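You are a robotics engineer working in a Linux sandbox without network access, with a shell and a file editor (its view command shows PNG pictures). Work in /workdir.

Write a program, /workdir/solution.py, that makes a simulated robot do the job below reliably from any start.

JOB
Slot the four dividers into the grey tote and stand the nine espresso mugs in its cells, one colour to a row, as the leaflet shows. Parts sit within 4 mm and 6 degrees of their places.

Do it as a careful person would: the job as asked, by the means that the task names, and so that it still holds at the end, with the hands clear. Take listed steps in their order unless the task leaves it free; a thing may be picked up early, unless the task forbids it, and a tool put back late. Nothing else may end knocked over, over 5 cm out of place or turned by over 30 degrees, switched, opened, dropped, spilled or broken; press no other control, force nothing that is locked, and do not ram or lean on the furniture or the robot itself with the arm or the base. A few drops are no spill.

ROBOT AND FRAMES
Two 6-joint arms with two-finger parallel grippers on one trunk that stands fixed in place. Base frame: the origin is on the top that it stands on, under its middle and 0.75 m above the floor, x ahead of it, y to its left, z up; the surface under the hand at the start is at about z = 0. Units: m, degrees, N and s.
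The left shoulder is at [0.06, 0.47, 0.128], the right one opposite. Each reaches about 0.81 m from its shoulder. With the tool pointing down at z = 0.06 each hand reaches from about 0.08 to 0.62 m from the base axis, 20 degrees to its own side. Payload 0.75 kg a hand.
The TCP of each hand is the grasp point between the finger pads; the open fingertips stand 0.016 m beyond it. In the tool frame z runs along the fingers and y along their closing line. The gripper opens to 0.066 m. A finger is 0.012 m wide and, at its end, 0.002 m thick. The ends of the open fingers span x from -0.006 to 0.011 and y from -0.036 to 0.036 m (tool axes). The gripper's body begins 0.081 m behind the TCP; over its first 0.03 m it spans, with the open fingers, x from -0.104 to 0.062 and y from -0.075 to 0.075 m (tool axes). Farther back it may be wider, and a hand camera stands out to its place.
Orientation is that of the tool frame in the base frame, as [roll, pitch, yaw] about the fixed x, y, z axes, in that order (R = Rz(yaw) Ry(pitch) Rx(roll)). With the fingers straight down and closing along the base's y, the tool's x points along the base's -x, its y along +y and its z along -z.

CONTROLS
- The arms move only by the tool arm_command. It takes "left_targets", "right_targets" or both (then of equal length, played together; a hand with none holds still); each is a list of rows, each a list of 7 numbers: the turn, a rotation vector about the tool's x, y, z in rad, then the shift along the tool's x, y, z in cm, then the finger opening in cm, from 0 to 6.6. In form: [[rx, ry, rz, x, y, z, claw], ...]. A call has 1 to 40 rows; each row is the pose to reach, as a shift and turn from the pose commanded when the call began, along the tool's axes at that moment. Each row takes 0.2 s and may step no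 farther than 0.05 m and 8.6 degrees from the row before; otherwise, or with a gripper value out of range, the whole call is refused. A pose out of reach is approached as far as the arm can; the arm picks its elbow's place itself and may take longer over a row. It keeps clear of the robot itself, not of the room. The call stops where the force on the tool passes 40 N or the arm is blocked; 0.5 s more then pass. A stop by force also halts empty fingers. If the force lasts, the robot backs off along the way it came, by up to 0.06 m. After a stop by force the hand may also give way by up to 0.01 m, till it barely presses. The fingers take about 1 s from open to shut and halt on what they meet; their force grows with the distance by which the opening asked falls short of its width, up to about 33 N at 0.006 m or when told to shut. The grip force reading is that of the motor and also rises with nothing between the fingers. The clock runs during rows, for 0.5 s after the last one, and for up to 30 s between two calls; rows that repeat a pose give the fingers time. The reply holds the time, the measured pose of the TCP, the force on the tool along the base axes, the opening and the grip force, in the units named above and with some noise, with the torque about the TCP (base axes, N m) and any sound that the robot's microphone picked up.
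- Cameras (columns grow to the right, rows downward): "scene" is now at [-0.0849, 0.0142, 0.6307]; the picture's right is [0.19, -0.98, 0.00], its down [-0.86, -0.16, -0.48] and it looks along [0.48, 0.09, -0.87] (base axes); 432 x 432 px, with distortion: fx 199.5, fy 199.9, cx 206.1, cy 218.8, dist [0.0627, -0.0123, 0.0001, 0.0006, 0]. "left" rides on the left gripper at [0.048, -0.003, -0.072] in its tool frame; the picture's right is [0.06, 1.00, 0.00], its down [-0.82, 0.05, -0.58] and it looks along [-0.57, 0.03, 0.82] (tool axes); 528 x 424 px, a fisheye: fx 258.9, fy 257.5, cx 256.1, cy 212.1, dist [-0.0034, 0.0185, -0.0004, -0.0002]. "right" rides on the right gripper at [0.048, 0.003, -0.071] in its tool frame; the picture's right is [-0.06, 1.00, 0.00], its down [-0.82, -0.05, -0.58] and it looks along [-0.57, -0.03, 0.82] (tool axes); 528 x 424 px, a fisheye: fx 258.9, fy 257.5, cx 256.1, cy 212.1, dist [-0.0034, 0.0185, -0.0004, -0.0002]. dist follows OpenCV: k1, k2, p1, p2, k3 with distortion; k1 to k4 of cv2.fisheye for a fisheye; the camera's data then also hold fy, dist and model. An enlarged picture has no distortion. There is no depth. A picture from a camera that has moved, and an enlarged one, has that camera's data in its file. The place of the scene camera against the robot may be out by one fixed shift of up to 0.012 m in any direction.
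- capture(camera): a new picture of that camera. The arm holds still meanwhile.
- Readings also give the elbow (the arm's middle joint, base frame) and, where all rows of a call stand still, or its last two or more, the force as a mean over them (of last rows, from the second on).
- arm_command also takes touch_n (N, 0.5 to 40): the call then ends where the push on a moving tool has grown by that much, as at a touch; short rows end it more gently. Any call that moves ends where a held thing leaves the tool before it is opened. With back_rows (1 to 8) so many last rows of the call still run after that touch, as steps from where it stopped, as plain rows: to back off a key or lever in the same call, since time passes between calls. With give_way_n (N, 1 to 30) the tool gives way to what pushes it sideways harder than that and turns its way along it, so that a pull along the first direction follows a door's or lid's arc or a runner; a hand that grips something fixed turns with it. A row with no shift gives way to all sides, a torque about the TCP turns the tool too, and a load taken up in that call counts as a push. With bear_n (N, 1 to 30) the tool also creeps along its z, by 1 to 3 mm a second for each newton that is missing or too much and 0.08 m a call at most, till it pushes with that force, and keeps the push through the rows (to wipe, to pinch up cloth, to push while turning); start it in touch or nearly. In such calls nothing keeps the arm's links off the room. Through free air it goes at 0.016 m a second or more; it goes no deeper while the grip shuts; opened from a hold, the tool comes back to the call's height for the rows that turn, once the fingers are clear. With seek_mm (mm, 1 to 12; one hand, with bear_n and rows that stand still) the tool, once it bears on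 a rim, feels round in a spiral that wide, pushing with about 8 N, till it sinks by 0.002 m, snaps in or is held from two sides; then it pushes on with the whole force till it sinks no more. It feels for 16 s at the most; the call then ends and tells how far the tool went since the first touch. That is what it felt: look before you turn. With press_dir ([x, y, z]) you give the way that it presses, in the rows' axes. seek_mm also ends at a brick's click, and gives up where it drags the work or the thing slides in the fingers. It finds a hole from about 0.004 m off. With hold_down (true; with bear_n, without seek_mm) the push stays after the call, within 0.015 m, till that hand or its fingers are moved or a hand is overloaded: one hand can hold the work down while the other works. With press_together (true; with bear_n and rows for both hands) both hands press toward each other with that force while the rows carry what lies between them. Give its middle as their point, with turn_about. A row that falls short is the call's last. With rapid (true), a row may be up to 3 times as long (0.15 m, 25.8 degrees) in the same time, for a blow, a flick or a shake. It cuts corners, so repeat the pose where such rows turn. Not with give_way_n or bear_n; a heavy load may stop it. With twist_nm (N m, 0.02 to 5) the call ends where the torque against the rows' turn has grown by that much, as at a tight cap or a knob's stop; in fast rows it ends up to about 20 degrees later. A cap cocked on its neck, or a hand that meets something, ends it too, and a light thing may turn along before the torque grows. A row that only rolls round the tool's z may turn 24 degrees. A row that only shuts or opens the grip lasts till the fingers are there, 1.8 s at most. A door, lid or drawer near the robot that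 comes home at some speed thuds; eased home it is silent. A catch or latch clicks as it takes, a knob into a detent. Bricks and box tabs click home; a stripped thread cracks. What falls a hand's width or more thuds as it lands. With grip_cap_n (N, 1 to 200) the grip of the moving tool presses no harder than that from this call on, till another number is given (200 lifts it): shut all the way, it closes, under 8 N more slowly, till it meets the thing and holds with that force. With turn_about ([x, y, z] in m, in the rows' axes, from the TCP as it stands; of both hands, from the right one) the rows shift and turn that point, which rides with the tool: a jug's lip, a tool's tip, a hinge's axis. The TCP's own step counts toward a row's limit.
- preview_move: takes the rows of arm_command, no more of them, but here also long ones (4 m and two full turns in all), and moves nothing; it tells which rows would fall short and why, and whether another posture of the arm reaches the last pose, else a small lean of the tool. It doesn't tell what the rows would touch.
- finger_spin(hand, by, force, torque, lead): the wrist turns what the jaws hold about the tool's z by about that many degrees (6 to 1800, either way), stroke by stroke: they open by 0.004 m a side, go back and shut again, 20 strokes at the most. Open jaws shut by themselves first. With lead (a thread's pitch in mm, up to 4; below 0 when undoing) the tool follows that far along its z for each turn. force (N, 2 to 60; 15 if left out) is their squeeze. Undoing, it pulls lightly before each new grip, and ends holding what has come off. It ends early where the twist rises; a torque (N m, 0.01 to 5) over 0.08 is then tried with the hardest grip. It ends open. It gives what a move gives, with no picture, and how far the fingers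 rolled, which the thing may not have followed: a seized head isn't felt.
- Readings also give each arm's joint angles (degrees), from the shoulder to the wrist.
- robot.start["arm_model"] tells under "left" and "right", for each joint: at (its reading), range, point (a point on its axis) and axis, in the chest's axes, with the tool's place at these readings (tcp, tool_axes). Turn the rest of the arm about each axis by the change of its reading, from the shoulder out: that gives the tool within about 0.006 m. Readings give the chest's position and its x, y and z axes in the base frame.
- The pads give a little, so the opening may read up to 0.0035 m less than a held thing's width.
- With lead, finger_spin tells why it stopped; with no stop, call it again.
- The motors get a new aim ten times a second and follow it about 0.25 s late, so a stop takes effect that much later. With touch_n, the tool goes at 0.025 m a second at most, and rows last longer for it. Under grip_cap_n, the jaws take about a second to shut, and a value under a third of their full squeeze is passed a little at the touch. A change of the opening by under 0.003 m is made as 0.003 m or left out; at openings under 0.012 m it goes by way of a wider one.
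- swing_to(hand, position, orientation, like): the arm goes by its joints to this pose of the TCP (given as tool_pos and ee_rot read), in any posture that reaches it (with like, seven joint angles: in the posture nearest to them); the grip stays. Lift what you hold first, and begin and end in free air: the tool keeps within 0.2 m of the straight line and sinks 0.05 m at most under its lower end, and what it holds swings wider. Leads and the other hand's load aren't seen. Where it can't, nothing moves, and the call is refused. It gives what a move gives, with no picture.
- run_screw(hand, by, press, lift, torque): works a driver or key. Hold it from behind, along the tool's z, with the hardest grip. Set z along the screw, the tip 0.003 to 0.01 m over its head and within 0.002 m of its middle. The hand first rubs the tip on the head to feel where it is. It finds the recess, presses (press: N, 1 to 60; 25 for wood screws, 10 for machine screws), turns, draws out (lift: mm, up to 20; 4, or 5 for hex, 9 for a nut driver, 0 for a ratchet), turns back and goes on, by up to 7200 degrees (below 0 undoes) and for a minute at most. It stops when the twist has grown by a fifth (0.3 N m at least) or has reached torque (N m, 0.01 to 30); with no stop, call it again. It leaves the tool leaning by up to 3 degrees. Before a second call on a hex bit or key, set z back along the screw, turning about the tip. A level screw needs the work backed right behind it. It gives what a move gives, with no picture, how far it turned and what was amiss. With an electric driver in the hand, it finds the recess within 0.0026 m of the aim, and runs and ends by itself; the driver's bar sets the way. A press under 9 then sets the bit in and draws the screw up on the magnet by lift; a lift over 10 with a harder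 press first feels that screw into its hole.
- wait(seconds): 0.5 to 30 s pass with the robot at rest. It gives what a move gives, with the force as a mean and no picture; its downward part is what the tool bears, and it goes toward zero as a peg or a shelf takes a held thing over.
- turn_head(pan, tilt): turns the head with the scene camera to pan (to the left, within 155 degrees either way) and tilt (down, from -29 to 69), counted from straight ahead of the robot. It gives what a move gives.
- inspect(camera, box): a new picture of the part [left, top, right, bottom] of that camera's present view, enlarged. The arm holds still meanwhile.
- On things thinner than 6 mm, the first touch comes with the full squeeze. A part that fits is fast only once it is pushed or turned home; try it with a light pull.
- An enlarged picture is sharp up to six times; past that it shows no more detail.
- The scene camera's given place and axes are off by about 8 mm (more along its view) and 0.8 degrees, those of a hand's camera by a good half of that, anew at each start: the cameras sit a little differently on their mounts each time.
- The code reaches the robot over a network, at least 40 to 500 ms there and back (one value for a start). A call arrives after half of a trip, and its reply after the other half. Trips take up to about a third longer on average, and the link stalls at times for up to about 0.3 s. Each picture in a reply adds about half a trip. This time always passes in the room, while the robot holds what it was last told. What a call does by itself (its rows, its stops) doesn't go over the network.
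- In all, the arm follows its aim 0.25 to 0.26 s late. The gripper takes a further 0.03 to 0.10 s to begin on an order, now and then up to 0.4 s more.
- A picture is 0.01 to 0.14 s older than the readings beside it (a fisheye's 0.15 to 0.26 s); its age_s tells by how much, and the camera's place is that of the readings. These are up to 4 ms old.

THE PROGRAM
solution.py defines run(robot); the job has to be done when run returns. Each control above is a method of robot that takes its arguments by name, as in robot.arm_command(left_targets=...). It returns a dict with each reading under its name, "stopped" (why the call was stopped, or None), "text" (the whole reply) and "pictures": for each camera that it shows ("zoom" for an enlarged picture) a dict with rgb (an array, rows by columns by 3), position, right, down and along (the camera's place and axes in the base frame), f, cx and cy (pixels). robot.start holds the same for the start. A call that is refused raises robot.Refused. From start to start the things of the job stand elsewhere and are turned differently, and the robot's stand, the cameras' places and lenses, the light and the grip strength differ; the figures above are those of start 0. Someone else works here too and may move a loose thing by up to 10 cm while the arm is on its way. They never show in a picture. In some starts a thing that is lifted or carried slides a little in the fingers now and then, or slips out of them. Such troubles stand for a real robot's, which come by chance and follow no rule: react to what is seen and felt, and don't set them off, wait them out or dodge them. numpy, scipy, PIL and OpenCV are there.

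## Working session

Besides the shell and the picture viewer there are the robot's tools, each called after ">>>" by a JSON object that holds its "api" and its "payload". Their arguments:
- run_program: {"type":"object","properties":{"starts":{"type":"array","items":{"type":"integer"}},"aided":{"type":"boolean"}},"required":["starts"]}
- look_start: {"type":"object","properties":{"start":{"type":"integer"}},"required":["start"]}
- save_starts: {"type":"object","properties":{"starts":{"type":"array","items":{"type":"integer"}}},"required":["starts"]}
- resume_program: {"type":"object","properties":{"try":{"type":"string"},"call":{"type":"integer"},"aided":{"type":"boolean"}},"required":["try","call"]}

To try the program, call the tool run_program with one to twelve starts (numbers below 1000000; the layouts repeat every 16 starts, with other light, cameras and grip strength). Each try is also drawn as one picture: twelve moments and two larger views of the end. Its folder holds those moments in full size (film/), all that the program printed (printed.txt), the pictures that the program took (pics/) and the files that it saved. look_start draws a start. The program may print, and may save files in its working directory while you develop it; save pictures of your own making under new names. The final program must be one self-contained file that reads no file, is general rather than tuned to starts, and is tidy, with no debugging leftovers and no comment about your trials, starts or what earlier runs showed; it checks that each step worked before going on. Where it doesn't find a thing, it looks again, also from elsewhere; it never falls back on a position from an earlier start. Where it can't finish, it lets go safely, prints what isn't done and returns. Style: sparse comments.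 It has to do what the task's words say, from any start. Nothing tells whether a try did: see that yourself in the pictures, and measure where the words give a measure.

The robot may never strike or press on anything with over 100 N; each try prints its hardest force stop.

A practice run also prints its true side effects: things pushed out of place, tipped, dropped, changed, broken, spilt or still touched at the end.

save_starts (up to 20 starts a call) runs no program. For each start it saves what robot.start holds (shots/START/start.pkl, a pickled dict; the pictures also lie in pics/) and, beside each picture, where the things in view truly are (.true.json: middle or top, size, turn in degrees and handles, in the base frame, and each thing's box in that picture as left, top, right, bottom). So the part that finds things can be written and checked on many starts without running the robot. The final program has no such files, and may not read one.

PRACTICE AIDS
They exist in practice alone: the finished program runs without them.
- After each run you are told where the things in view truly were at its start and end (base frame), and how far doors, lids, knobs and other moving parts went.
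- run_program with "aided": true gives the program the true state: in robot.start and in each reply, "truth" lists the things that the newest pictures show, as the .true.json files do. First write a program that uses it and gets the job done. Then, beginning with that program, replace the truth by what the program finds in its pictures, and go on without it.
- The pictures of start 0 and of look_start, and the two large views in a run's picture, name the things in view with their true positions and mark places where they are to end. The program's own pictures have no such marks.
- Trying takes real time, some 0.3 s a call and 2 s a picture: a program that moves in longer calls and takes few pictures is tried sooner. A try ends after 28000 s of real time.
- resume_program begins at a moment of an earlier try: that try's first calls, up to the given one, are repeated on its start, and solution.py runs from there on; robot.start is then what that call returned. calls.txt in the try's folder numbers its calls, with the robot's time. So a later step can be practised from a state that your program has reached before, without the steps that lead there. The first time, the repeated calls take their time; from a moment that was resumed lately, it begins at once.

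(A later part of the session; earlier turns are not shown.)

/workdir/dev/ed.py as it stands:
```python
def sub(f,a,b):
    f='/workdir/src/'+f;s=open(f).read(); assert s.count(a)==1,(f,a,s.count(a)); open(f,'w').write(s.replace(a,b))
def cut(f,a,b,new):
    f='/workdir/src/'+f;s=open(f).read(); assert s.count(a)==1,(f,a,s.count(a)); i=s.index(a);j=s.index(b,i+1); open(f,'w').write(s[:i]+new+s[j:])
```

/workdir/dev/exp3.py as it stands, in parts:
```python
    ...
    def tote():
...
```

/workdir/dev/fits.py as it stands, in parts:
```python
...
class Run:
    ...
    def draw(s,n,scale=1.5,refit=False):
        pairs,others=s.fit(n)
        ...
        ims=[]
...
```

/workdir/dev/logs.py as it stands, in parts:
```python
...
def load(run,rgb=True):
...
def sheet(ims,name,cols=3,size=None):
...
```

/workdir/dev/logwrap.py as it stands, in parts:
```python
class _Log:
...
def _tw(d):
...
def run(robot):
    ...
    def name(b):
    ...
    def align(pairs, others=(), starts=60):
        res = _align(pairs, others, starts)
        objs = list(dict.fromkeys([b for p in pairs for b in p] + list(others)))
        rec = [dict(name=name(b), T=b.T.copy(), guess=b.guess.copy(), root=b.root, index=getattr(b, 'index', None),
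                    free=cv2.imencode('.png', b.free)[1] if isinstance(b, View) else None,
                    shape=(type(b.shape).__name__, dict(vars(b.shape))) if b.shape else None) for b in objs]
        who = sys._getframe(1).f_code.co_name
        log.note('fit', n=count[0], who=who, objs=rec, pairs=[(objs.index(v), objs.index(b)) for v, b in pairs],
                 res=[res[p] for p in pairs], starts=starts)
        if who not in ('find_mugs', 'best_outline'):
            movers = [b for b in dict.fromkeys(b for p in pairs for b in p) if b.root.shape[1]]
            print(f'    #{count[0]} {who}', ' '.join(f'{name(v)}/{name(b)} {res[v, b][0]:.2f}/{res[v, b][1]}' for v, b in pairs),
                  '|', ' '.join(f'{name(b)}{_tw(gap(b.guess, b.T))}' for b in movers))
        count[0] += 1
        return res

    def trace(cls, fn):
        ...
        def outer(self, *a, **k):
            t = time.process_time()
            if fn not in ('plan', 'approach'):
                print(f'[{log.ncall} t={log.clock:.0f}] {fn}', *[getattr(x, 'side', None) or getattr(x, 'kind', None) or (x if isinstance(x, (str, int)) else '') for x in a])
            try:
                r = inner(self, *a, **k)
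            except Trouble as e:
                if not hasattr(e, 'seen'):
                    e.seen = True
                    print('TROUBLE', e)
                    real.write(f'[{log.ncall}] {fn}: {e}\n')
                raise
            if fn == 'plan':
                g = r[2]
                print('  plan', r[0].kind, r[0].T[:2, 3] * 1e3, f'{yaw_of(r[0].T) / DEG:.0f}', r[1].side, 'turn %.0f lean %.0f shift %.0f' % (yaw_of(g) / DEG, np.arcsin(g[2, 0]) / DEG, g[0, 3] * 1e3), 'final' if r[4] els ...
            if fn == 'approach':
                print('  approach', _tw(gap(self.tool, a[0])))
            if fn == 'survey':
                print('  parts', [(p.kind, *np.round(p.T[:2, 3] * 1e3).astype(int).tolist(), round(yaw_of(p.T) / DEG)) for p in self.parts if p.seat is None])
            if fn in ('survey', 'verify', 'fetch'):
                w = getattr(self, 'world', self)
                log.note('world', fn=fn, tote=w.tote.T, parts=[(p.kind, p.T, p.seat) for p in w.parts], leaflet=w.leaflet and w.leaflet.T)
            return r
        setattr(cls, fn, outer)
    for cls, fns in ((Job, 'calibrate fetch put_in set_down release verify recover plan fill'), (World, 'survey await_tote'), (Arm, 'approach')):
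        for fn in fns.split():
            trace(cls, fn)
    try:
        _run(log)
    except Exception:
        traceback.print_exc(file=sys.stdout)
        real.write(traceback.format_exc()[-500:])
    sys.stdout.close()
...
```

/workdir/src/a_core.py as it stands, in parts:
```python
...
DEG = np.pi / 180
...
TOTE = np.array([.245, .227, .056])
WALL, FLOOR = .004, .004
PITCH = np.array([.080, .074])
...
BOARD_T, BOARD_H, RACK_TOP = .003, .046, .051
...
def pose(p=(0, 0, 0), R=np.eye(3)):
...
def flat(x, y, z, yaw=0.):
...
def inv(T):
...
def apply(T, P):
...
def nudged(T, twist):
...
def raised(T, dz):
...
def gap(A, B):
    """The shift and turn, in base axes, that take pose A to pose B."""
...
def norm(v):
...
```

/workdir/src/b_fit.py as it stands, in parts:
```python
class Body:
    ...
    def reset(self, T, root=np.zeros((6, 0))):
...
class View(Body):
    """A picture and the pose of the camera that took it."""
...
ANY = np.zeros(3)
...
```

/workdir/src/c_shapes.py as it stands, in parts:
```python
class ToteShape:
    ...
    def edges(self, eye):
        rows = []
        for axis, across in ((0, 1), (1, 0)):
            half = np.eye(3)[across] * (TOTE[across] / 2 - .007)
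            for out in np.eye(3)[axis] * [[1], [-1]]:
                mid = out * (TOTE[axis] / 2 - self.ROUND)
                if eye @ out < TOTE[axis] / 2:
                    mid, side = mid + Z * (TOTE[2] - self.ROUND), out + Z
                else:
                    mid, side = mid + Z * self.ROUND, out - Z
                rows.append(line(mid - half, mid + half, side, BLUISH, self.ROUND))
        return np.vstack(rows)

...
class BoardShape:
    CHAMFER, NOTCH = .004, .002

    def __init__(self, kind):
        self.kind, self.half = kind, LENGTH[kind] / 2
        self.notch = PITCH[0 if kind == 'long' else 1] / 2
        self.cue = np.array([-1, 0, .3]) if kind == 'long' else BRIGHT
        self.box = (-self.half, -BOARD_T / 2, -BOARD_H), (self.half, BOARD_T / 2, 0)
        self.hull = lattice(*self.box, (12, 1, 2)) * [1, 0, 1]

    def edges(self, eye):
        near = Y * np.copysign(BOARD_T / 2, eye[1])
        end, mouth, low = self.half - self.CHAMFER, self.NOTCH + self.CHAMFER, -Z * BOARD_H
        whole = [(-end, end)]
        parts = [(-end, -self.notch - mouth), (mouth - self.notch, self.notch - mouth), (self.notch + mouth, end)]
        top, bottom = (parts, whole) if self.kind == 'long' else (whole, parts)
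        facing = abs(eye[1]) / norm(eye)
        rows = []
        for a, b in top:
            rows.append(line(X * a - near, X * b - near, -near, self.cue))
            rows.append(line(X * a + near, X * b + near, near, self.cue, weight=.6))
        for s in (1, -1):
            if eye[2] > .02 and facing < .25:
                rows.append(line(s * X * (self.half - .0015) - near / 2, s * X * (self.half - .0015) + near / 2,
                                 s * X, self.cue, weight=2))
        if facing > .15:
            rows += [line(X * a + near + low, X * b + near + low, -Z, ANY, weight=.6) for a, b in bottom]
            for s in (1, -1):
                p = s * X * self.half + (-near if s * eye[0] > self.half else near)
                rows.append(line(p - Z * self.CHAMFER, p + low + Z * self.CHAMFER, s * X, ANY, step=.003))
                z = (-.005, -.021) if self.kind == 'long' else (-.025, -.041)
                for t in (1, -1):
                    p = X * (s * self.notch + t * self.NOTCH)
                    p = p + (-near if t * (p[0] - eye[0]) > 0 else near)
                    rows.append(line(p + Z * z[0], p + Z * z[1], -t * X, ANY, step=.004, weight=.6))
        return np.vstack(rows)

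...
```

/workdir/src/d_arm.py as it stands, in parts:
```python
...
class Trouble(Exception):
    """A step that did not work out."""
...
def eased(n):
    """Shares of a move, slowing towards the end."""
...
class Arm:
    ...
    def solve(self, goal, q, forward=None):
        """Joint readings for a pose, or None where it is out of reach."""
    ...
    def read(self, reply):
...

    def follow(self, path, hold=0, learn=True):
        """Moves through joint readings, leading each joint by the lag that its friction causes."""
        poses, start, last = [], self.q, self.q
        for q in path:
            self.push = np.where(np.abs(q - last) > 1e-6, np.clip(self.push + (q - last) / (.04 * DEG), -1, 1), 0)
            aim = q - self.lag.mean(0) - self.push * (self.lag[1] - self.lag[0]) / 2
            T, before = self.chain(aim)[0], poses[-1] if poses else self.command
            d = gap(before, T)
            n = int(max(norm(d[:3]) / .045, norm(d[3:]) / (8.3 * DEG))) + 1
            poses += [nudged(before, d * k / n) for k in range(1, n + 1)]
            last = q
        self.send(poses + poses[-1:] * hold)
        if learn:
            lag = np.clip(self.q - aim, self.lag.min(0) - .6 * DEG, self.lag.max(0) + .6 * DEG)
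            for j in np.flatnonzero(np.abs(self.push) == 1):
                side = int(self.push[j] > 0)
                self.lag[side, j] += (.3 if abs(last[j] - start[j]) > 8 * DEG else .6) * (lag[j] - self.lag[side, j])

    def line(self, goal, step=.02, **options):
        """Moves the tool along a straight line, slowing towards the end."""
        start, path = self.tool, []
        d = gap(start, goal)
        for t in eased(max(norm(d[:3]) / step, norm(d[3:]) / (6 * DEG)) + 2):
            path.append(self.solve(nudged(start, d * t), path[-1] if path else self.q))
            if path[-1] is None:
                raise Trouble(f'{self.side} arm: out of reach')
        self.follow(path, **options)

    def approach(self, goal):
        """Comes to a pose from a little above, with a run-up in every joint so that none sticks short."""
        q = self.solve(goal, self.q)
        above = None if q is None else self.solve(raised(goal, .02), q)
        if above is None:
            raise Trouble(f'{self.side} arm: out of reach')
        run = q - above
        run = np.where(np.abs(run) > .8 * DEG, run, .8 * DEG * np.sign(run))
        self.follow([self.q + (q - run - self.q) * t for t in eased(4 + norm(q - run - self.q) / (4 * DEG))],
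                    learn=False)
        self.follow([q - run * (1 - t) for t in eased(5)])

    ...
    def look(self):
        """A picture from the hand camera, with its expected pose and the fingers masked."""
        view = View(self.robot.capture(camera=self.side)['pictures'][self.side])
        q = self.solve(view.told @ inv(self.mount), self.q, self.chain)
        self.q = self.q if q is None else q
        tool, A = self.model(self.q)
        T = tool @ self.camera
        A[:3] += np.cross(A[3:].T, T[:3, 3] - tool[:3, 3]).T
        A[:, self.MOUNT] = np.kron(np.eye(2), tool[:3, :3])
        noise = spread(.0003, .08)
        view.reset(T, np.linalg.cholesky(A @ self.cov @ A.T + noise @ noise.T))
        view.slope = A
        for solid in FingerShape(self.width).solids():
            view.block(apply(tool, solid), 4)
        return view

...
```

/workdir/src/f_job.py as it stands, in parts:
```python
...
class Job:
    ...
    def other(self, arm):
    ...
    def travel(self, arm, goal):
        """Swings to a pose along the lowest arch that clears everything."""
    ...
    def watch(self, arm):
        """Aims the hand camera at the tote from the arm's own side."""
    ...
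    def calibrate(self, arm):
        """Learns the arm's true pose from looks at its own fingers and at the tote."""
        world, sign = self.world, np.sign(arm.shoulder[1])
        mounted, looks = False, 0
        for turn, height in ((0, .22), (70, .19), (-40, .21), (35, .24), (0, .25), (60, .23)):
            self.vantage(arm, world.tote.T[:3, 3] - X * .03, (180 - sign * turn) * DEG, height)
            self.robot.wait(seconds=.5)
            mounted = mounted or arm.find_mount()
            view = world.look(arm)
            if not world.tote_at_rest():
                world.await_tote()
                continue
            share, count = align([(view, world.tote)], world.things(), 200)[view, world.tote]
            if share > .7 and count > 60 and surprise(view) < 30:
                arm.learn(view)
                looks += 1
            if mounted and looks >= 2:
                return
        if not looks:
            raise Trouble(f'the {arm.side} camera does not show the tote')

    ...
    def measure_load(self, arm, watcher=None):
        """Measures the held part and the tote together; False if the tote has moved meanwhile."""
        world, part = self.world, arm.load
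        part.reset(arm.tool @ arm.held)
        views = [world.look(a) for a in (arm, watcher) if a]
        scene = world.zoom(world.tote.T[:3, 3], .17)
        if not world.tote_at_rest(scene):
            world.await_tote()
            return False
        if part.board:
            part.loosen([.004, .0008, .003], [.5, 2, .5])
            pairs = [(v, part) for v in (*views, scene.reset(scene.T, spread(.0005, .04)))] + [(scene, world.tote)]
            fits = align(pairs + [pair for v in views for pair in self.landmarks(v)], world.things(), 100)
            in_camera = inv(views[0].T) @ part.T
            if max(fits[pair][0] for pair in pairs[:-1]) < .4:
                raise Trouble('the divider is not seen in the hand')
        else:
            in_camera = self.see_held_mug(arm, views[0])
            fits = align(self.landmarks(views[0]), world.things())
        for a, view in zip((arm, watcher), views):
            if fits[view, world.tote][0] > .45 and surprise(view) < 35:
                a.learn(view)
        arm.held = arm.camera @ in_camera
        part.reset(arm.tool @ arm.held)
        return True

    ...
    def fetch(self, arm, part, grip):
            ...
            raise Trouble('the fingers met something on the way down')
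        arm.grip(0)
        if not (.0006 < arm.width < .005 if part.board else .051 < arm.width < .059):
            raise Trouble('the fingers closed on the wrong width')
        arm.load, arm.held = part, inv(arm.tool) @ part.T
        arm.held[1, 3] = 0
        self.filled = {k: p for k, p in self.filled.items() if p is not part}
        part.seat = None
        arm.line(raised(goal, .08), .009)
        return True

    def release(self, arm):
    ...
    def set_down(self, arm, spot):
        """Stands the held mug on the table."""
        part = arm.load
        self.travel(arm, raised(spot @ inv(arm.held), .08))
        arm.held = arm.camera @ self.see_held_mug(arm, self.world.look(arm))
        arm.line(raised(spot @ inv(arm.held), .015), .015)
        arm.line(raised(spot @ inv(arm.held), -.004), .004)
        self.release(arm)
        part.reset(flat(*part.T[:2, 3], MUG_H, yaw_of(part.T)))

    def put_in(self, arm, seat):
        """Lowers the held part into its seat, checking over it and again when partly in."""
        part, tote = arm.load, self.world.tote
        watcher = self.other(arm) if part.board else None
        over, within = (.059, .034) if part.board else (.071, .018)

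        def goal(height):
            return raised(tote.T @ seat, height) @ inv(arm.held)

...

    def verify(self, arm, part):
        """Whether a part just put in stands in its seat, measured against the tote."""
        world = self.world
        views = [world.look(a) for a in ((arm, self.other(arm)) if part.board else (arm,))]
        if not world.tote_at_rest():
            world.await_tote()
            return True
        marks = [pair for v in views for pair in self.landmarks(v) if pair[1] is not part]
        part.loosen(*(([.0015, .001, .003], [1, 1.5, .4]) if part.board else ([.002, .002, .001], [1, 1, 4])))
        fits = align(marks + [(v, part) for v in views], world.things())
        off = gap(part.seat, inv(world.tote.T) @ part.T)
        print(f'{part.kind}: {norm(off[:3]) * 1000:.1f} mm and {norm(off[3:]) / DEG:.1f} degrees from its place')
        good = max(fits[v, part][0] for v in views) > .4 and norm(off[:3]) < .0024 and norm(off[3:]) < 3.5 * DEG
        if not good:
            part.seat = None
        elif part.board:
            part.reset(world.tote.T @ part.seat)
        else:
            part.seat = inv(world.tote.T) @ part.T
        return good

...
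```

```bash
cd /workdir/dev && python3 - <<'E'
from ed import *
sub('a_core.py','WALL, FLOOR = .004, .004','WALL, FLOOR = .004, .0055')
f='c_shapes.py'
sub(f,'CHAMFER, NOTCH = .004, .002','CHAMFER, NOTCH = .003, .002')
sub(f,'np.array([-1, 0, .3])','np.array([-1.3, 0, .7])')
cut(f,'        facing = abs(eye[1]) / norm(eye)','        return np.vstack(rows)','''        facing, astride = abs(eye[1]) / norm(eye) > .12, abs(eye[1]) < BOARD_T / 2
        rows = [line(X * a - near, X * b - near, -near, self.cue, step=.004) for a, b in top]
        if facing or astride:
            rows += [line(X * a + near, X * b + near, near, self.cue, weight=.5, step=.004) for a, b in top]
        if not astride:
            rows += [line(X * a + near + low, X * b + near + low, near - Z * .001, ANY if facing else self.cue,
                          weight=.6) for a, b in bottom]
        for s in (1, -1):
            tip, drop = s * X * self.half - Z * self.CHAMFER, low + 2 * Z * self.CHAMFER
            if facing:
                p = tip + (-near if s * eye[0] > self.half else near)
                rows.append(line(p, p + drop, s * X, ANY, step=.003))
                z = (-.005, -.021) if self.kind == 'long' else (-.025, -.041)
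                for t in (1, -1):
                    p = X * (s * self.notch + t * self.NOTCH)
                    p = p + (-near if t * (p[0] - eye[0]) > 0 else near)
                    rows.append(line(p + Z * z[0], p + Z * z[1], -t * X, ANY, step=.004, weight=.6))
            else:
                if s * eye[0] > self.half + .02:
                    rows += [line(tip + d, tip + d + drop, d, self.cue, step=.004) for d in (near, -near)]
                    tip = tip + drop
                rows.append(line(tip - near / 2, tip + near / 2, s * X - Z * (s * eye[0] > self.half + .02) * 2,
                                 self.cue, weight=2))
''')
f='d_arm.py'
cut(f,'    def line(','    def approach(','''    def trace(self, poses):
        path = [self.q]
        for T in poses:
            path.append(self.solve(T, path[-1]))
            if path[-1] is None:
                raise Trouble(f'{self.side} arm: out of reach')
        return path[1:]

    def line(self, goal, step=.02, **options):
        """Moves the tool along a straight line, slowing towards the end."""
        start = self.tool
        d = gap(start, goal)
        shares = eased(max(norm(d[:3]) / step, norm(d[3:]) / (6 * DEG)) + 2)
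        self.follow(self.trace([nudged(start, d * t) for t in shares]), **options)

''')
sub(f,'def follow(self, path, hold=0, learn=True):','def follow(self, path, hold=2, learn=True):')
sub(f,'''                    learn=False)''','''                    hold=0, learn=False)''')
sub(f,'''        view = View(self.robot.capture(camera=self.side)['pictures'][self.side])
        self.mount =''','''        self.read(self.robot.wait(seconds=1))
        view = View(self.robot.capture(camera=self.side)['pictures'][self.side])
        self.mount =''')
f='f_job.py'
sub(f,'''            self.robot.wait(seconds=.5)
            mounted''','''            mounted''')
sub(f,'''        part.reset(arm.tool @ arm.held)
        views = [world.look(a) for a in (arm, watcher) if a]
''','''        views = [world.look(a) for a in (arm, watcher) if a]
        part.reset(arm.tool @ arm.held)
''')
cut(f,'    def put_in(','    def verify(','''    def goal(self, arm, seat, height):
        return raised(self.world.tote.T @ seat, height) @ inv(arm.held)

    def miss(self, part, seat, height):
        """How far the part's outline lies from where it should at this height over its seat, along the seat's axes."""
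        return apply(inv(raised(self.world.tote.T @ seat, height)) @ part.T, part.shape.hull) - part.shape.hull

    def line_up(self, arm, seat, height, tolerance, watcher=None):
        """Brings the held part over its seat till the cameras show it there."""
        for attempt in range(10):
            if norm(gap(arm.tool, self.goal(arm, seat, height))[:2]) > .02:
                self.travel(arm, self.goal(arm, seat, height + .02))
                if watcher:
                    self.watch(watcher)
            arm.approach(self.goal(arm, seat, height))
            if self.measure_load(arm, watcher):
                if (np.abs(self.miss(arm.load, seat, height)) < np.multiply(tolerance, 1 + .15 * attempt)).all():
                    return
        raise Trouble(f'the {arm.load.kind} part does not settle over its place')

    def start_board(self, arm, seat):
        """Brings both ends of the held divider into their slots; an end that hangs is worked in sideways."""
        board, watcher, within = arm.load, self.other(arm), .031
        self.line_up(arm, seat, .058, (.0012, .001, .004), watcher)
        arm.line(self.goal(arm, seat, within), .006)
        for attempt in range(3):
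            if not self.measure_load(arm, watcher):
                break
            miss = self.miss(board, seat, within)
            if np.abs(miss[:, 1]).max() > .0045 or miss[:, 2].min() > .012:
                break
            if miss[:, 2].max() < .0055:
                return True
            if attempt < 2:
                low = np.sign(board.shape.hull[np.argmin(miss[:, 2]), 0])
                start, pivot = arm.tool, pose(X * low * board.shape.half)
                sway = [seat @ pivot @ flat(low * .001, 0, 0, .55 * DEG * np.sin(t * 4 * np.pi)) @ inv(pivot)
                        for t in np.arange(1, 15) / 14]
                arm.follow(arm.trace([nudged(self.goal(arm, s, within), gap(self.goal(arm, seat, within), start) * t)
                                      for s, t in zip(sway, np.linspace(1, 0, 14))]), learn=False)
        arm.line(raised(arm.tool, .035), .008, learn=False)
        return False

    def start_mug(self, arm, seat):
        """Brings the held mug most of the way into its cell."""
        self.line_up(arm, seat, .072, (.002, .002, .005))
        arm.line(self.goal(arm, seat, .016), .009)
        if self.measure_load(arm) and (np.abs(self.miss(arm.load, seat, .016)) < (.0025, .0025, .006)).all():
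            return True
        arm.line(raised(arm.tool, .06), .009)
        return False

    def put_in(self, arm, seat):
        part = arm.load
        if not any((self.start_board if part.board else self.start_mug)(arm, seat) for _ in range(6)):
            raise Trouble(f'the {part.kind} part does not go into its place')
        arm.line(self.goal(arm, seat, -.003), .006, learn=False)
        self.release(arm)
        part.seat = seat
        part.reset(self.world.tote.T @ seat)

''')
sub(f,"        arm.line(raised(goal, .08), .009)\n","        arm.line(raised(goal, .08), .009, learn=False)\n")
sub(f,"arm.line(raised(spot @ inv(arm.held), -.004), .004)","arm.line(raised(spot @ inv(arm.held), -.004), .005, learn=False)")
s=open('logwrap.py').read()
s=s.replace("            if fn == 'approach':","""            if fn == 'miss':
                h = a[0].shape.hull
                print('  miss', '%.0f' % (a[2] * 1e3), (r[np.lexsort((h[:, 0], h[:, 2]))[[0, 11]]].ravel() if a[0].board else np.r_[r[:8].mean(0), r[8:16].mean(0), r[-1]]) * 1e3)
            if fn == 'approach':""").replace("('plan', 'approach')","('plan', 'approach', 'miss')").replace("recover plan fill'","recover plan fill miss'")
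s=s.replace("if who not in ('find_mugs', 'best_outline'):","if who not in ('find_mugs', 'best_outline') and not (who == 'tote_at_rest' and norm(gap(pairs[0][1].guess, pairs[0][1].T)[:3]) < .0005 and res[pairs[0]][0] > .7):")
s=s.replace("""' '.join(f'{name(v)}/{name(b)} {res[v, b][0]:.2f}/{res[v, b][1]}' for v, b in pairs),""","""' '.join(f'{name(v)}:' + ','.join(f'{name(b)[0]}{res[w, b][0] * 100:.0f}/{res[w, b][1]}' for w, b in pairs if w is v) for v in dict.fromkeys(p[0] for p in pairs)),""")
s=s.replace("""' '.join(f'{name(b)}{_tw(gap(b.guess, b.T))}' for b in movers))""","""' '.join(f'{name(b)}({norm(gap(b.guess, b.T)[:3]) * 1e3:.1f} {norm(gap(b.guess, b.T)[3:]) / DEG:.1f})' for b in movers))""")
open('logwrap.py','w').write(s)
E
./build.sh logwrap; python3 - <<'E'
from fits import *
r=Run('008');sheet(r.draw(58,1.25,True)[:2]+r.draw(68,1.25,True)[:2]+r.draw(48,1.25,True)+r.draw(62,1.25,True)[:1],'a',3)
E
```

```text
1618 solution.py
[(np.float64(0.497680516257165), 42), (np.float64(0.6775583482816437), 102), (np.float64(0.683629007062044), 150), (np.float64(0.8973269641480117), 119), (np.float64(0.8811771487937425), 45), (np.float64(0.8145200730376406), 135)]
[(np.float64(0.5758196948573575), 40), (np.float64(0.7178250296013626), 62), (np.float64(0.6831004045030524), 126), (np.float64(0.8906522443581595), 94), (np.float64(0.8824970850809195), 37), (np.float64(0.7489259594456295), 91), (np.float64(0.748927400964103), 137), (np.float64(0.560212457903575), 162)]
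[(np.float64(0.7526565914692013), 135), (np.float64(0.7850662280888723), 146), (np.float64(0.5682337817565479), 94), (np.float64(0.7425094468702366), 75)]
[(np.float64(0.8504645393942943), 56), (np.float64(0.808118248791839), 129), (np.float64(0.9036243020146686), 74), (np.float64(0.611305273881177), 147)]
```

View /workdir/tmp/a.png

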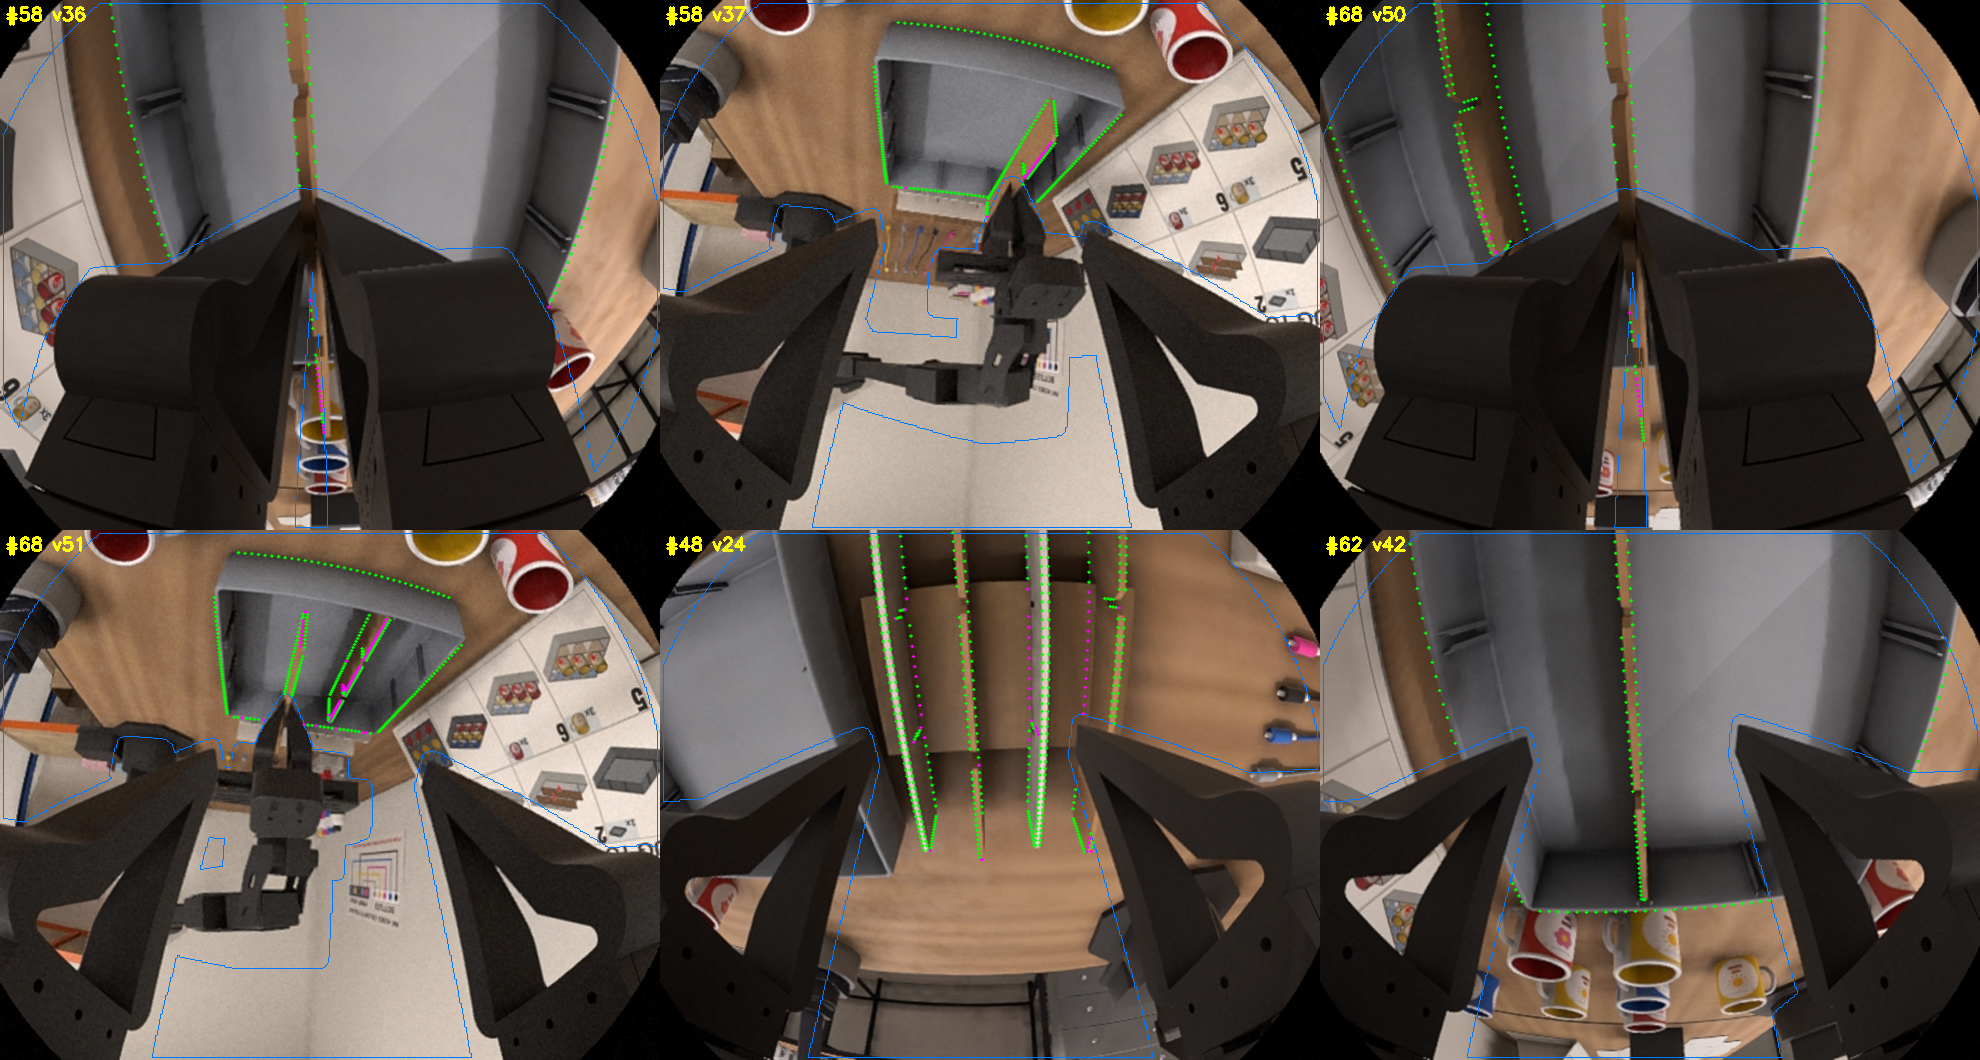

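>>> {"api": "run_program", "payload": {"starts": [0], "aided": true}}

```text
start 0: the program ran to its end; ended at 420 s after 295 calls; force stops 0; side effects: tote short0 is still touched; picture: runs/011_start0/film.png
truly, at the start (base frame, m): grey tote middle [0.346, -0.048, 0.028], turned -85.0 degrees; long divider middle [0.37, -0.241, 0.028], turned 0.0 degrees; short divider middle [0.37, -0.205, 0.028], turned 0.0 degrees; long divider middle [0.37, -0.313, 0.028], turned 0.0 degrees; short divider middle [0.37, -0.277, 0.028], turned 0.0 degrees; blue espresso mug middle [0.372, 0.253, 0.03], turned -52.0 degrees; blue espresso mug middle [0.076, 0.335, 0.03], turned -158.0 degrees; blue espresso mug middle [0.613, 0.379, 0.03], turned 33.0 degrees; yellow espresso mug middle [0.239, 0.289, 0.03], turned -169.0 degrees; yellow espresso mug middle [0.465, 0.3, 0.03], turned -53.0 degrees; yellow espresso mug middle [0.374, 0.165, 0.03], turned -37.0 degrees; red espresso mug middle [0.465, 0.164, 0.03], turned -42.0 degrees; red espresso mug middle [0.368, 0.361, 0.03], turned -33.0 degrees; red espresso mug middle [0.158, 0.111, 0.03], turned -6.0 degrees; red ink valve middle [0.477, -0.445, 0.046], turned to 0.0 degrees (shut 0.0, open 90.0); pink hose plug middle [0.406, -0.503, 0.006], turned 179.0 degrees
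truly, at the end (base frame, m): grey tote middle [0.346, -0.047, 0.028], turned -85.0 degrees; long divider middle [0.383, -0.043, 0.029], turned -85.0 degrees; short divider middle [0.345, -0.006, 0.088], turned 5.0 degrees; long divider middle [0.31, -0.051, 0.029], turned -85.0 degrees; short divider middle [0.37, -0.277, 0.028], turned 0.0 degrees; blue espresso mug middle [0.372, 0.253, 0.03], turned -52.0 degrees; blue espresso mug middle [0.076, 0.335, 0.03], turned -158.0 degrees; blue espresso mug middle [0.613, 0.379, 0.03], turned 33.0 degrees; yellow espresso mug middle [0.239, 0.289, 0.03], turned -169.0 degrees; yellow espresso mug middle [0.465, 0.3, 0.03], turned -53.0 degrees; yellow espresso mug middle [0.374, 0.165, 0.03], turned -37.0 degrees; red espresso mug middle [0.465, 0.164, 0.03], turned -42.0 degrees; red espresso mug middle [0.368, 0.361, 0.03], turned -33.0 degrees; red espresso mug middle [0.158, 0.111, 0.03], turned -6.0 degrees; tote leaflet middle [0.634, -0.02, 0.133], turned -90.0 degrees
truly, parts that move: red ink valve turns from 0 (shut) to 90 (open) degrees: 0 at the start, 0 to 0 on the way, 0 at the end
[295] approach: right arm: out of reach
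[295] recover: a divider is still in the hand
not done: short, short, blue, blue, blue, yellow, yellow, yellow, red, red, red | calls 295 pics 141 t 419 real 399
```

```bash
cd /workdir && cut -c1-200 runs/011_start0/out.txt | grep -v 'find_boards\|calibrate\|examine' | head -130
```

```text
    #6 find_tote v4:T91/146 | v4(27.1 1.2) Tote(5.2 0.4)
[8 t=12] survey True
[8 t=12] await_tote
  parts [('short', 376, -271, 0), ('short', 377, -200, 0), ('long', 377, -235, 0), ('long', 377, -307, 0), ('yellow', 253, 296, -168), ('blue', 89, 342, -160), ('blue', 619, 384, -124), ('yellow', 469
    #37 find_mount v14:F93/94 | v14(6.1 0.2)
    #42 find_mount v19:F86/94 | v19(2.8 0.1)
[39 t=59] fill long 0 
  plan long [ 376.6 -235.4] -0 right turn 0 lean 0 shift -3 final 0.2s
[41 t=64] fetch right long 
  approach [-0.7 -0.4 -0.9 -0.2 -0.   0.2]
  approach [ 0.9  0.2  1.4  0.1  0.1 -0.4]
[57 t=94] put_in right 
  approach [ 0.5 -0.3 -0.2 -0.1 -0.1 -0.1]
    #51 measure_load v27:l43/42,T88/43 v28:l68/99,T80/135 v29:l73/138,T90/119 | v27(1.3 0.3) long(4.2 1.0) v28(5.6 0.9) v29(0.3 0.0)
  miss 58 [ 2.3  0.6 -0.7  2.3 -0.3 -4.7]
  approach [-0.3  0.7  6.   0.4 -0.6  0.1]
    #53 measure_load v30:l48/42,T89/44 v31:l68/99,T80/135 v32:l73/138,T90/120 | v30(0.2 0.1) long(0.4 0.1) v31(0.4 0.1) v32(0.4 0.0)
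  miss 58 [ 1.3  0.7 -6.2  1.3  0.2 -4.8]
  approach [-0.4 -0.4  1.5  0.4 -0.3  0.2]
    #55 measure_load v33:l45/42,T89/44 v34:l70/98,T82/135 v35:l73/138,T90/119 | v33(0.3 0.1) long(0.1 0.1) v34(0.2 0.0) v35(0.3 0.0)
  miss 58 [ 0.5  1.2 -2.   0.5  0.1 -0.8]
  approach [-0.  -0.3  0.8  0.2  0.   0.2]
    #57 measure_load v36:l44/42,T89/44 v37:l68/99,T81/135 v38:l73/138,T90/119 | v36(0.2 0.0) long(0.2 0.0) v37(0.1 0.0) v38(0.3 0.0)
  miss 58 [ 0.4  1.  -1.   0.4  0.5 -0.3]
    #59 measure_load v39:l59/42,T88/37 v40:l70/86,T81/126 v41:l69/132,T90/106 | v39(0.4 0.1) long(0.5 0.2) v40(0.3 0.1) v41(0.3 0.0)
  miss 31 [ 0.7  1.  -3.1  0.7  0.3 -2.1]
[84 t=129] release right
[89 t=136] verify right long
    #61 verify v42:T84/52,l89/73 v43:T81/128,l62/146 | v42(0.4 0.2) v43(0.3 0.0) long(2.9 0.8)
long: 2.9 mm and 0.8 degrees from its place
[92 t=136] fill long 0 
  plan long [390.6 -36.5] -85 right turn 180 lean 0 shift 3 final 0.2s
[92 t=136] fetch right long 
  approach [ 0.4 -1.   0.9 -0.1 -0.2 -0.2]
[104 t=162] put_in right 
  approach [ 1.3 -0.2  0.3  0.1  0.1 -0.2]
    #64 tote_at_rest v49:T89/113 | Tote(0.9 0.0)
    #65 measure_load v47:l58/43,T87/35 v48:l65/96,T79/134 v49:l75/133,T90/112 | v47(1.3 0.3) long(5.1 0.7) v48(0.3 0.1) v49(0.6 0.0)
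  miss 58 [ 3.5 -0.8 -2.2  3.5 -1.5 -3.4]
  approach [-0.4  0.7  0.6  0.1 -0.1 -0.1]
    #66 tote_at_rest v52:T90/118 | Tote(0.9 0.0)
    #67 measure_load v50:l60/42,T88/37 v51:l65/97,T79/134 v52:l73/133,T90/118 | v50(0.8 0.1) long(0.6 0.3) v51(0.2 0.1) v52(0.6 0.0)
  miss 58 [-0.   0.8 -0.4 -0.   1.1 -1.5]
  approach [-0.6 -0.1 -0.6 -0.2  0.   0.2]
    #68 tote_at_rest v55:T89/119 | Tote(0.9 0.0)
    #69 measure_load v53:l59/43,T88/37 v54:l64/97,T79/134 v55:l70/135,T89/118 | v53(0.7 0.1) long(0.9 0.1) v54(0.2 0.1) v55(0.7 0.0)
  miss 58 [-0.3  1.4  0.3 -0.3  0.6 -0.7]
  approach [ 0.4  0.5  0.8  0.3 -0.1 -0.2]
    #70 tote_at_rest v58:T90/116 | Tote(0.9 0.0)
    #71 measure_load v56:l59/42,T90/36 v57:l66/97,T80/135 v58:l72/135,T90/116 | v56(0.4 0.0) long(0.4 0.1) v57(0.1 0.1) v58(0.7 0.0)
  miss 58 [ 0.3 -0.6 -1.1  0.2 -0.1  0. ]
    #72 tote_at_rest v61:T90/110 | Tote(0.8 0.0)
    #73 measure_load v59:l70/42,T86/26 v60:l57/91,T80/127 v61:l63/130,T90/110 | v59(0.7 0.3) long(1.6 0.4) v60(0.3 0.1) v61(0.7 0.0)
  miss 31 [-0.8  0.4  1.5 -0.8 -0.8  3.5]
[129 t=191] release right
[134 t=198] verify right long
    #74 tote_at_rest v64:T91/115 | Tote(0.7 0.0)
    #75 verify v62:T70/48,l94/74 v63:T82/119,l60/150 | v62(0.6 0.3) v63(0.2 0.0) long(3.0 1.0)
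long: 3.0 mm and 1.0 degrees from its place
[137 t=198] fill long 0 
  plan long [390.6 -36.3] -85 right turn 180 lean 0 shift 3 final 0.2s
[137 t=198] fetch right long 
  approach [ 0.6 -0.2  2.4 -0.2 -0.2  0.1]
[148 t=218] put_in right 
  approach [ 0.5 -0.1  0.6  0.   0.   0.1]
    #78 tote_at_rest v69:T89/119 | Tote(1.3 0.1)
[153 t=222] await_tote
  approach [ 0.3 -0.3 -0.4 -0.1  0.1 -0. ]
    #81 measure_load v71:l65/43,T86/36 v72:l65/101,T80/134 v73:l73/134,T90/119 | v71(1.9 0.3) long(5.2 0.9) v72(0.8 0.0) v73(0.2 0.0)
  miss 58 [ 3.3 -0.   0.1  3.3 -1.1 -3.2]
  approach [ 0.1  0.7  0.9  0.3 -0.1 -0.1]
    #83 measure_load v74:l62/42,T85/36 v75:l67/99,T80/135 v76:l70/135,T89/118 | v74(0.8 0.1) long(0.6 0.2) v75(0.1 0.0) v76(0.2 0.0)
  miss 58 [-0.1 -0.  -0.9 -0.1  0.3 -1. ]
    #84 tote_at_rest v79:T90/111 | Tote(0.7 0.2)
    #85 measure_load v77:l67/43,T85/28 v78:l71/97,T80/129 v79:l69/131,T87/112 | v77(0.7 0.1) long(1.6 5.7) v78(0.3 0.1) v79(0.2 0.0)
  miss 31 [-1.6  1.3 15.3 -2.8  0.8 -8.6]
    #86 tote_at_rest v82:T90/104 | Tote(0.8 0.2)
    #87 measure_load v80:l72/40,T85/24 v81:l62/88,T80/120 v82:l61/125,T87/105 | v80(0.4 0.1) long(1.2 0.6) v81(0.1 0.0) v82(0.2 0.1)
  miss 31 [-1.4 -0.6 -1.4 -1.4 -0.4 -3.4]
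[173 t=247] release right
[178 t=254] verify right long
    #88 tote_at_rest v85:T90/110 | Tote(1.0 0.3)
[181 t=254] await_tote
[182 t=254] fill long 1 
  plan long [ 376.9 -307.1] 0 right turn 0 lean 0 shift -3 final 0.2s
[182 t=254] fetch right long 
  approach [-0.7 -0.8 -0.5 -0.1 -0.1  0.1]
  approach [ 0.2  0.3 -0.3  0.   0.3  0.1]
[198 t=288] put_in right 
  approach [-1.  -0.1  1.   0.1 -0.1  0.1]
    #94 measure_load v90:l53/41,T85/36,l76/88 v91:l74/61,T73/136,l54/162 v92:l75/126,T89/94 | v90(3.1 0.6) long(4.5 0.5) v91(0.4 0.2) v92(0.4 0.0)
  miss 58 [ 2.6  0.7 -3.8  2.6 -0.4 -4.9]
  approach [-0.6 -0.3 -0.6 -0.1 -0.1  0. ]
    #96 measure_load v93:l53/40,T86/36,l77/92 v94:l73/62,T70/137,l55/162 v95:l67/127,T89/94 | v93(1.0 0.2) long(0.6 0.2) v94(0.2 0.0) v95(0.5 0.0)
  miss 58 [0.3 1.2 0.8 0.3 0.9 0.3]
  approach [-0.8  0.2  0.1 -0.2 -0.3  0.1]
    #98 measure_load v96:l54/40,T87/37,l77/91 v97:l71/61,T71/137,l56/162 v98:l72/126,T90/93 | v96(0.6 0.1) long(0.5 0.2) v97(0.1 0.0) v98(0.4 0.0)
  miss 58 [ 1.   1.2  0.5  1.   0.8 -0.4]
    #99 tote_at_rest v101:T90/95 | Tote(0.6 0.1)
    #100 measure_load v99:l59/43,T80/29,l76/77 v100:l74/63,T75/126,l54/162 v101:l70/126,T90/97 | v99(0.6 0.1) long(2.9 5.7) v100(0.4 0.1) v101(0.3 0.0)
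  miss 31 [-1.7  2.7 16.1 -2.9  0.1 -7.4]
    #102 measure_load v102:l61/42,T73/28,l77/74 v103:l76/50,T82/118,l62/115 v104:l68/123,T89/74 | v102(0.3 0.1) long(3.9 0.8) v103(0.2 0.1) v104(0.2 0.0)
  miss 31 [ 0.9 -1.1  0.8  0.9 -0.3 -1.6]
[224 t=323] release right
[229 t=331] verify right long
    #104 verify v105:T72/49,l69/100,l92/75 v106:T78/115,l58/125,l91/68 | v105(0.6 0.2) v106(0.3 0.1) long(1.9 0.2)
long: 1.9 mm and 0.2 degrees from its place
[232 t=331] fill short 0 
  plan short [ 378.1 -199.3] -1 right turn 0 lean 0 shift -3 final 0.2s
[232 t=331] fetch right short 
  approach [-0.6  0.6  1.8  0.2 -0.  -0.1]
  approach [ 0.2 -0.7  0.6 -0.   0.2 -0.2]
[247 t=358] put_in right 
  approach [ 0.3  0.4 -1.8 -0.1  0.1 -0.1]
    #109 measure_load v111:s69/42,T90/46,l83/92,l63/108 v112:s63/158,T71/108,l63/61,l76/51 v113:s73/50,T87/95 | v111(2.2 0.3) short(8.4 0.4) v112(0.1 0.1) v113(0.4 0.0)
  miss 58 [-0.4 -0.7 -6.9 -0.4 -1.3 -5.5]
  approach [-0.3 -0.2 -0.9  0.2  0.2 -0.1]
    #111 measure_load v114:s76/41,T91/48,l84/92,l59/111 v115:s60/158,T74/106,l59/67,l80/52 v116:s76/50,T88/98 | v114(0.7 0.2) short(0.6 0.1) v115(0.1 0.1) v116(0.4 0.0)
  miss 58 [ 1.  -0.4  0.6  1.  -0.   0.8]
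    #113 measure_load v117:s66/42,T91/43,l81/88,l58/89 v118:s66/158,T72/111,l65/56,l74/52 v119:s81/49,T88/94 | v117(0.6 0.1) short(0.3 1.1) v118(0.2 0.1) v119(0.3 0.0)
  miss 31 [ 2.   3.7 11.6  2.   1.4 16.2]
    #115 measure_load v120:s69/43,T90/42,l81/87,l54/89 v121:s63/158,T72/112,l63/56,l73/52 v122:s78/49,T88/95 | v120(0.4 0.0) short(0.4 0.6) v121(0.2 0.1) v122(0.3 0.0)
  miss 31 [ 2.3  4.9 11.2  2.2  2.9 16.5]
  approach [ 0.7 -0.   2.7 -0.1 -0.1 -0.1]
    #117 measure_load v123:s76/42,T90/45,l84/90,l60/116 v124:s59/158,T74/105,l62/61,l78/52 v125:s73/52,T87/99 | v123(0.6 0.1) short(0.7 0.8) v124(0.1 0.0) v125(0.4 0.0)
  miss 58 [-0.  -0.1 -2.3 -0.1  1.1 -2.9]
  approach [-0.4 -0.   0.5  0.2  0.1 -0. ]
    #119 measure_load v126:s76/42,T90/46,l85/92,l59/113 v127:s57/157,T75/106,l61/64,l81/51 v128:s76/52,T87/99 | v126(0.7 0.1) short(0.7 0.2) v127(0.1 0.1) v128(0.4 0.0)
  miss 58 [ 1.2 -0.3 -0.3  1.2 -0.3 -0.2]
    #121 measure_load v129:s65/43,T89/41,l81/87,l62/89 v130:s67/158,T69/113,l65/54,l62/56 v131:s71/44,T88/92 | v129(0.5 0.1) short(0.6 3.2) v130(0.3 0.1) v131(0.4 0.0)
```

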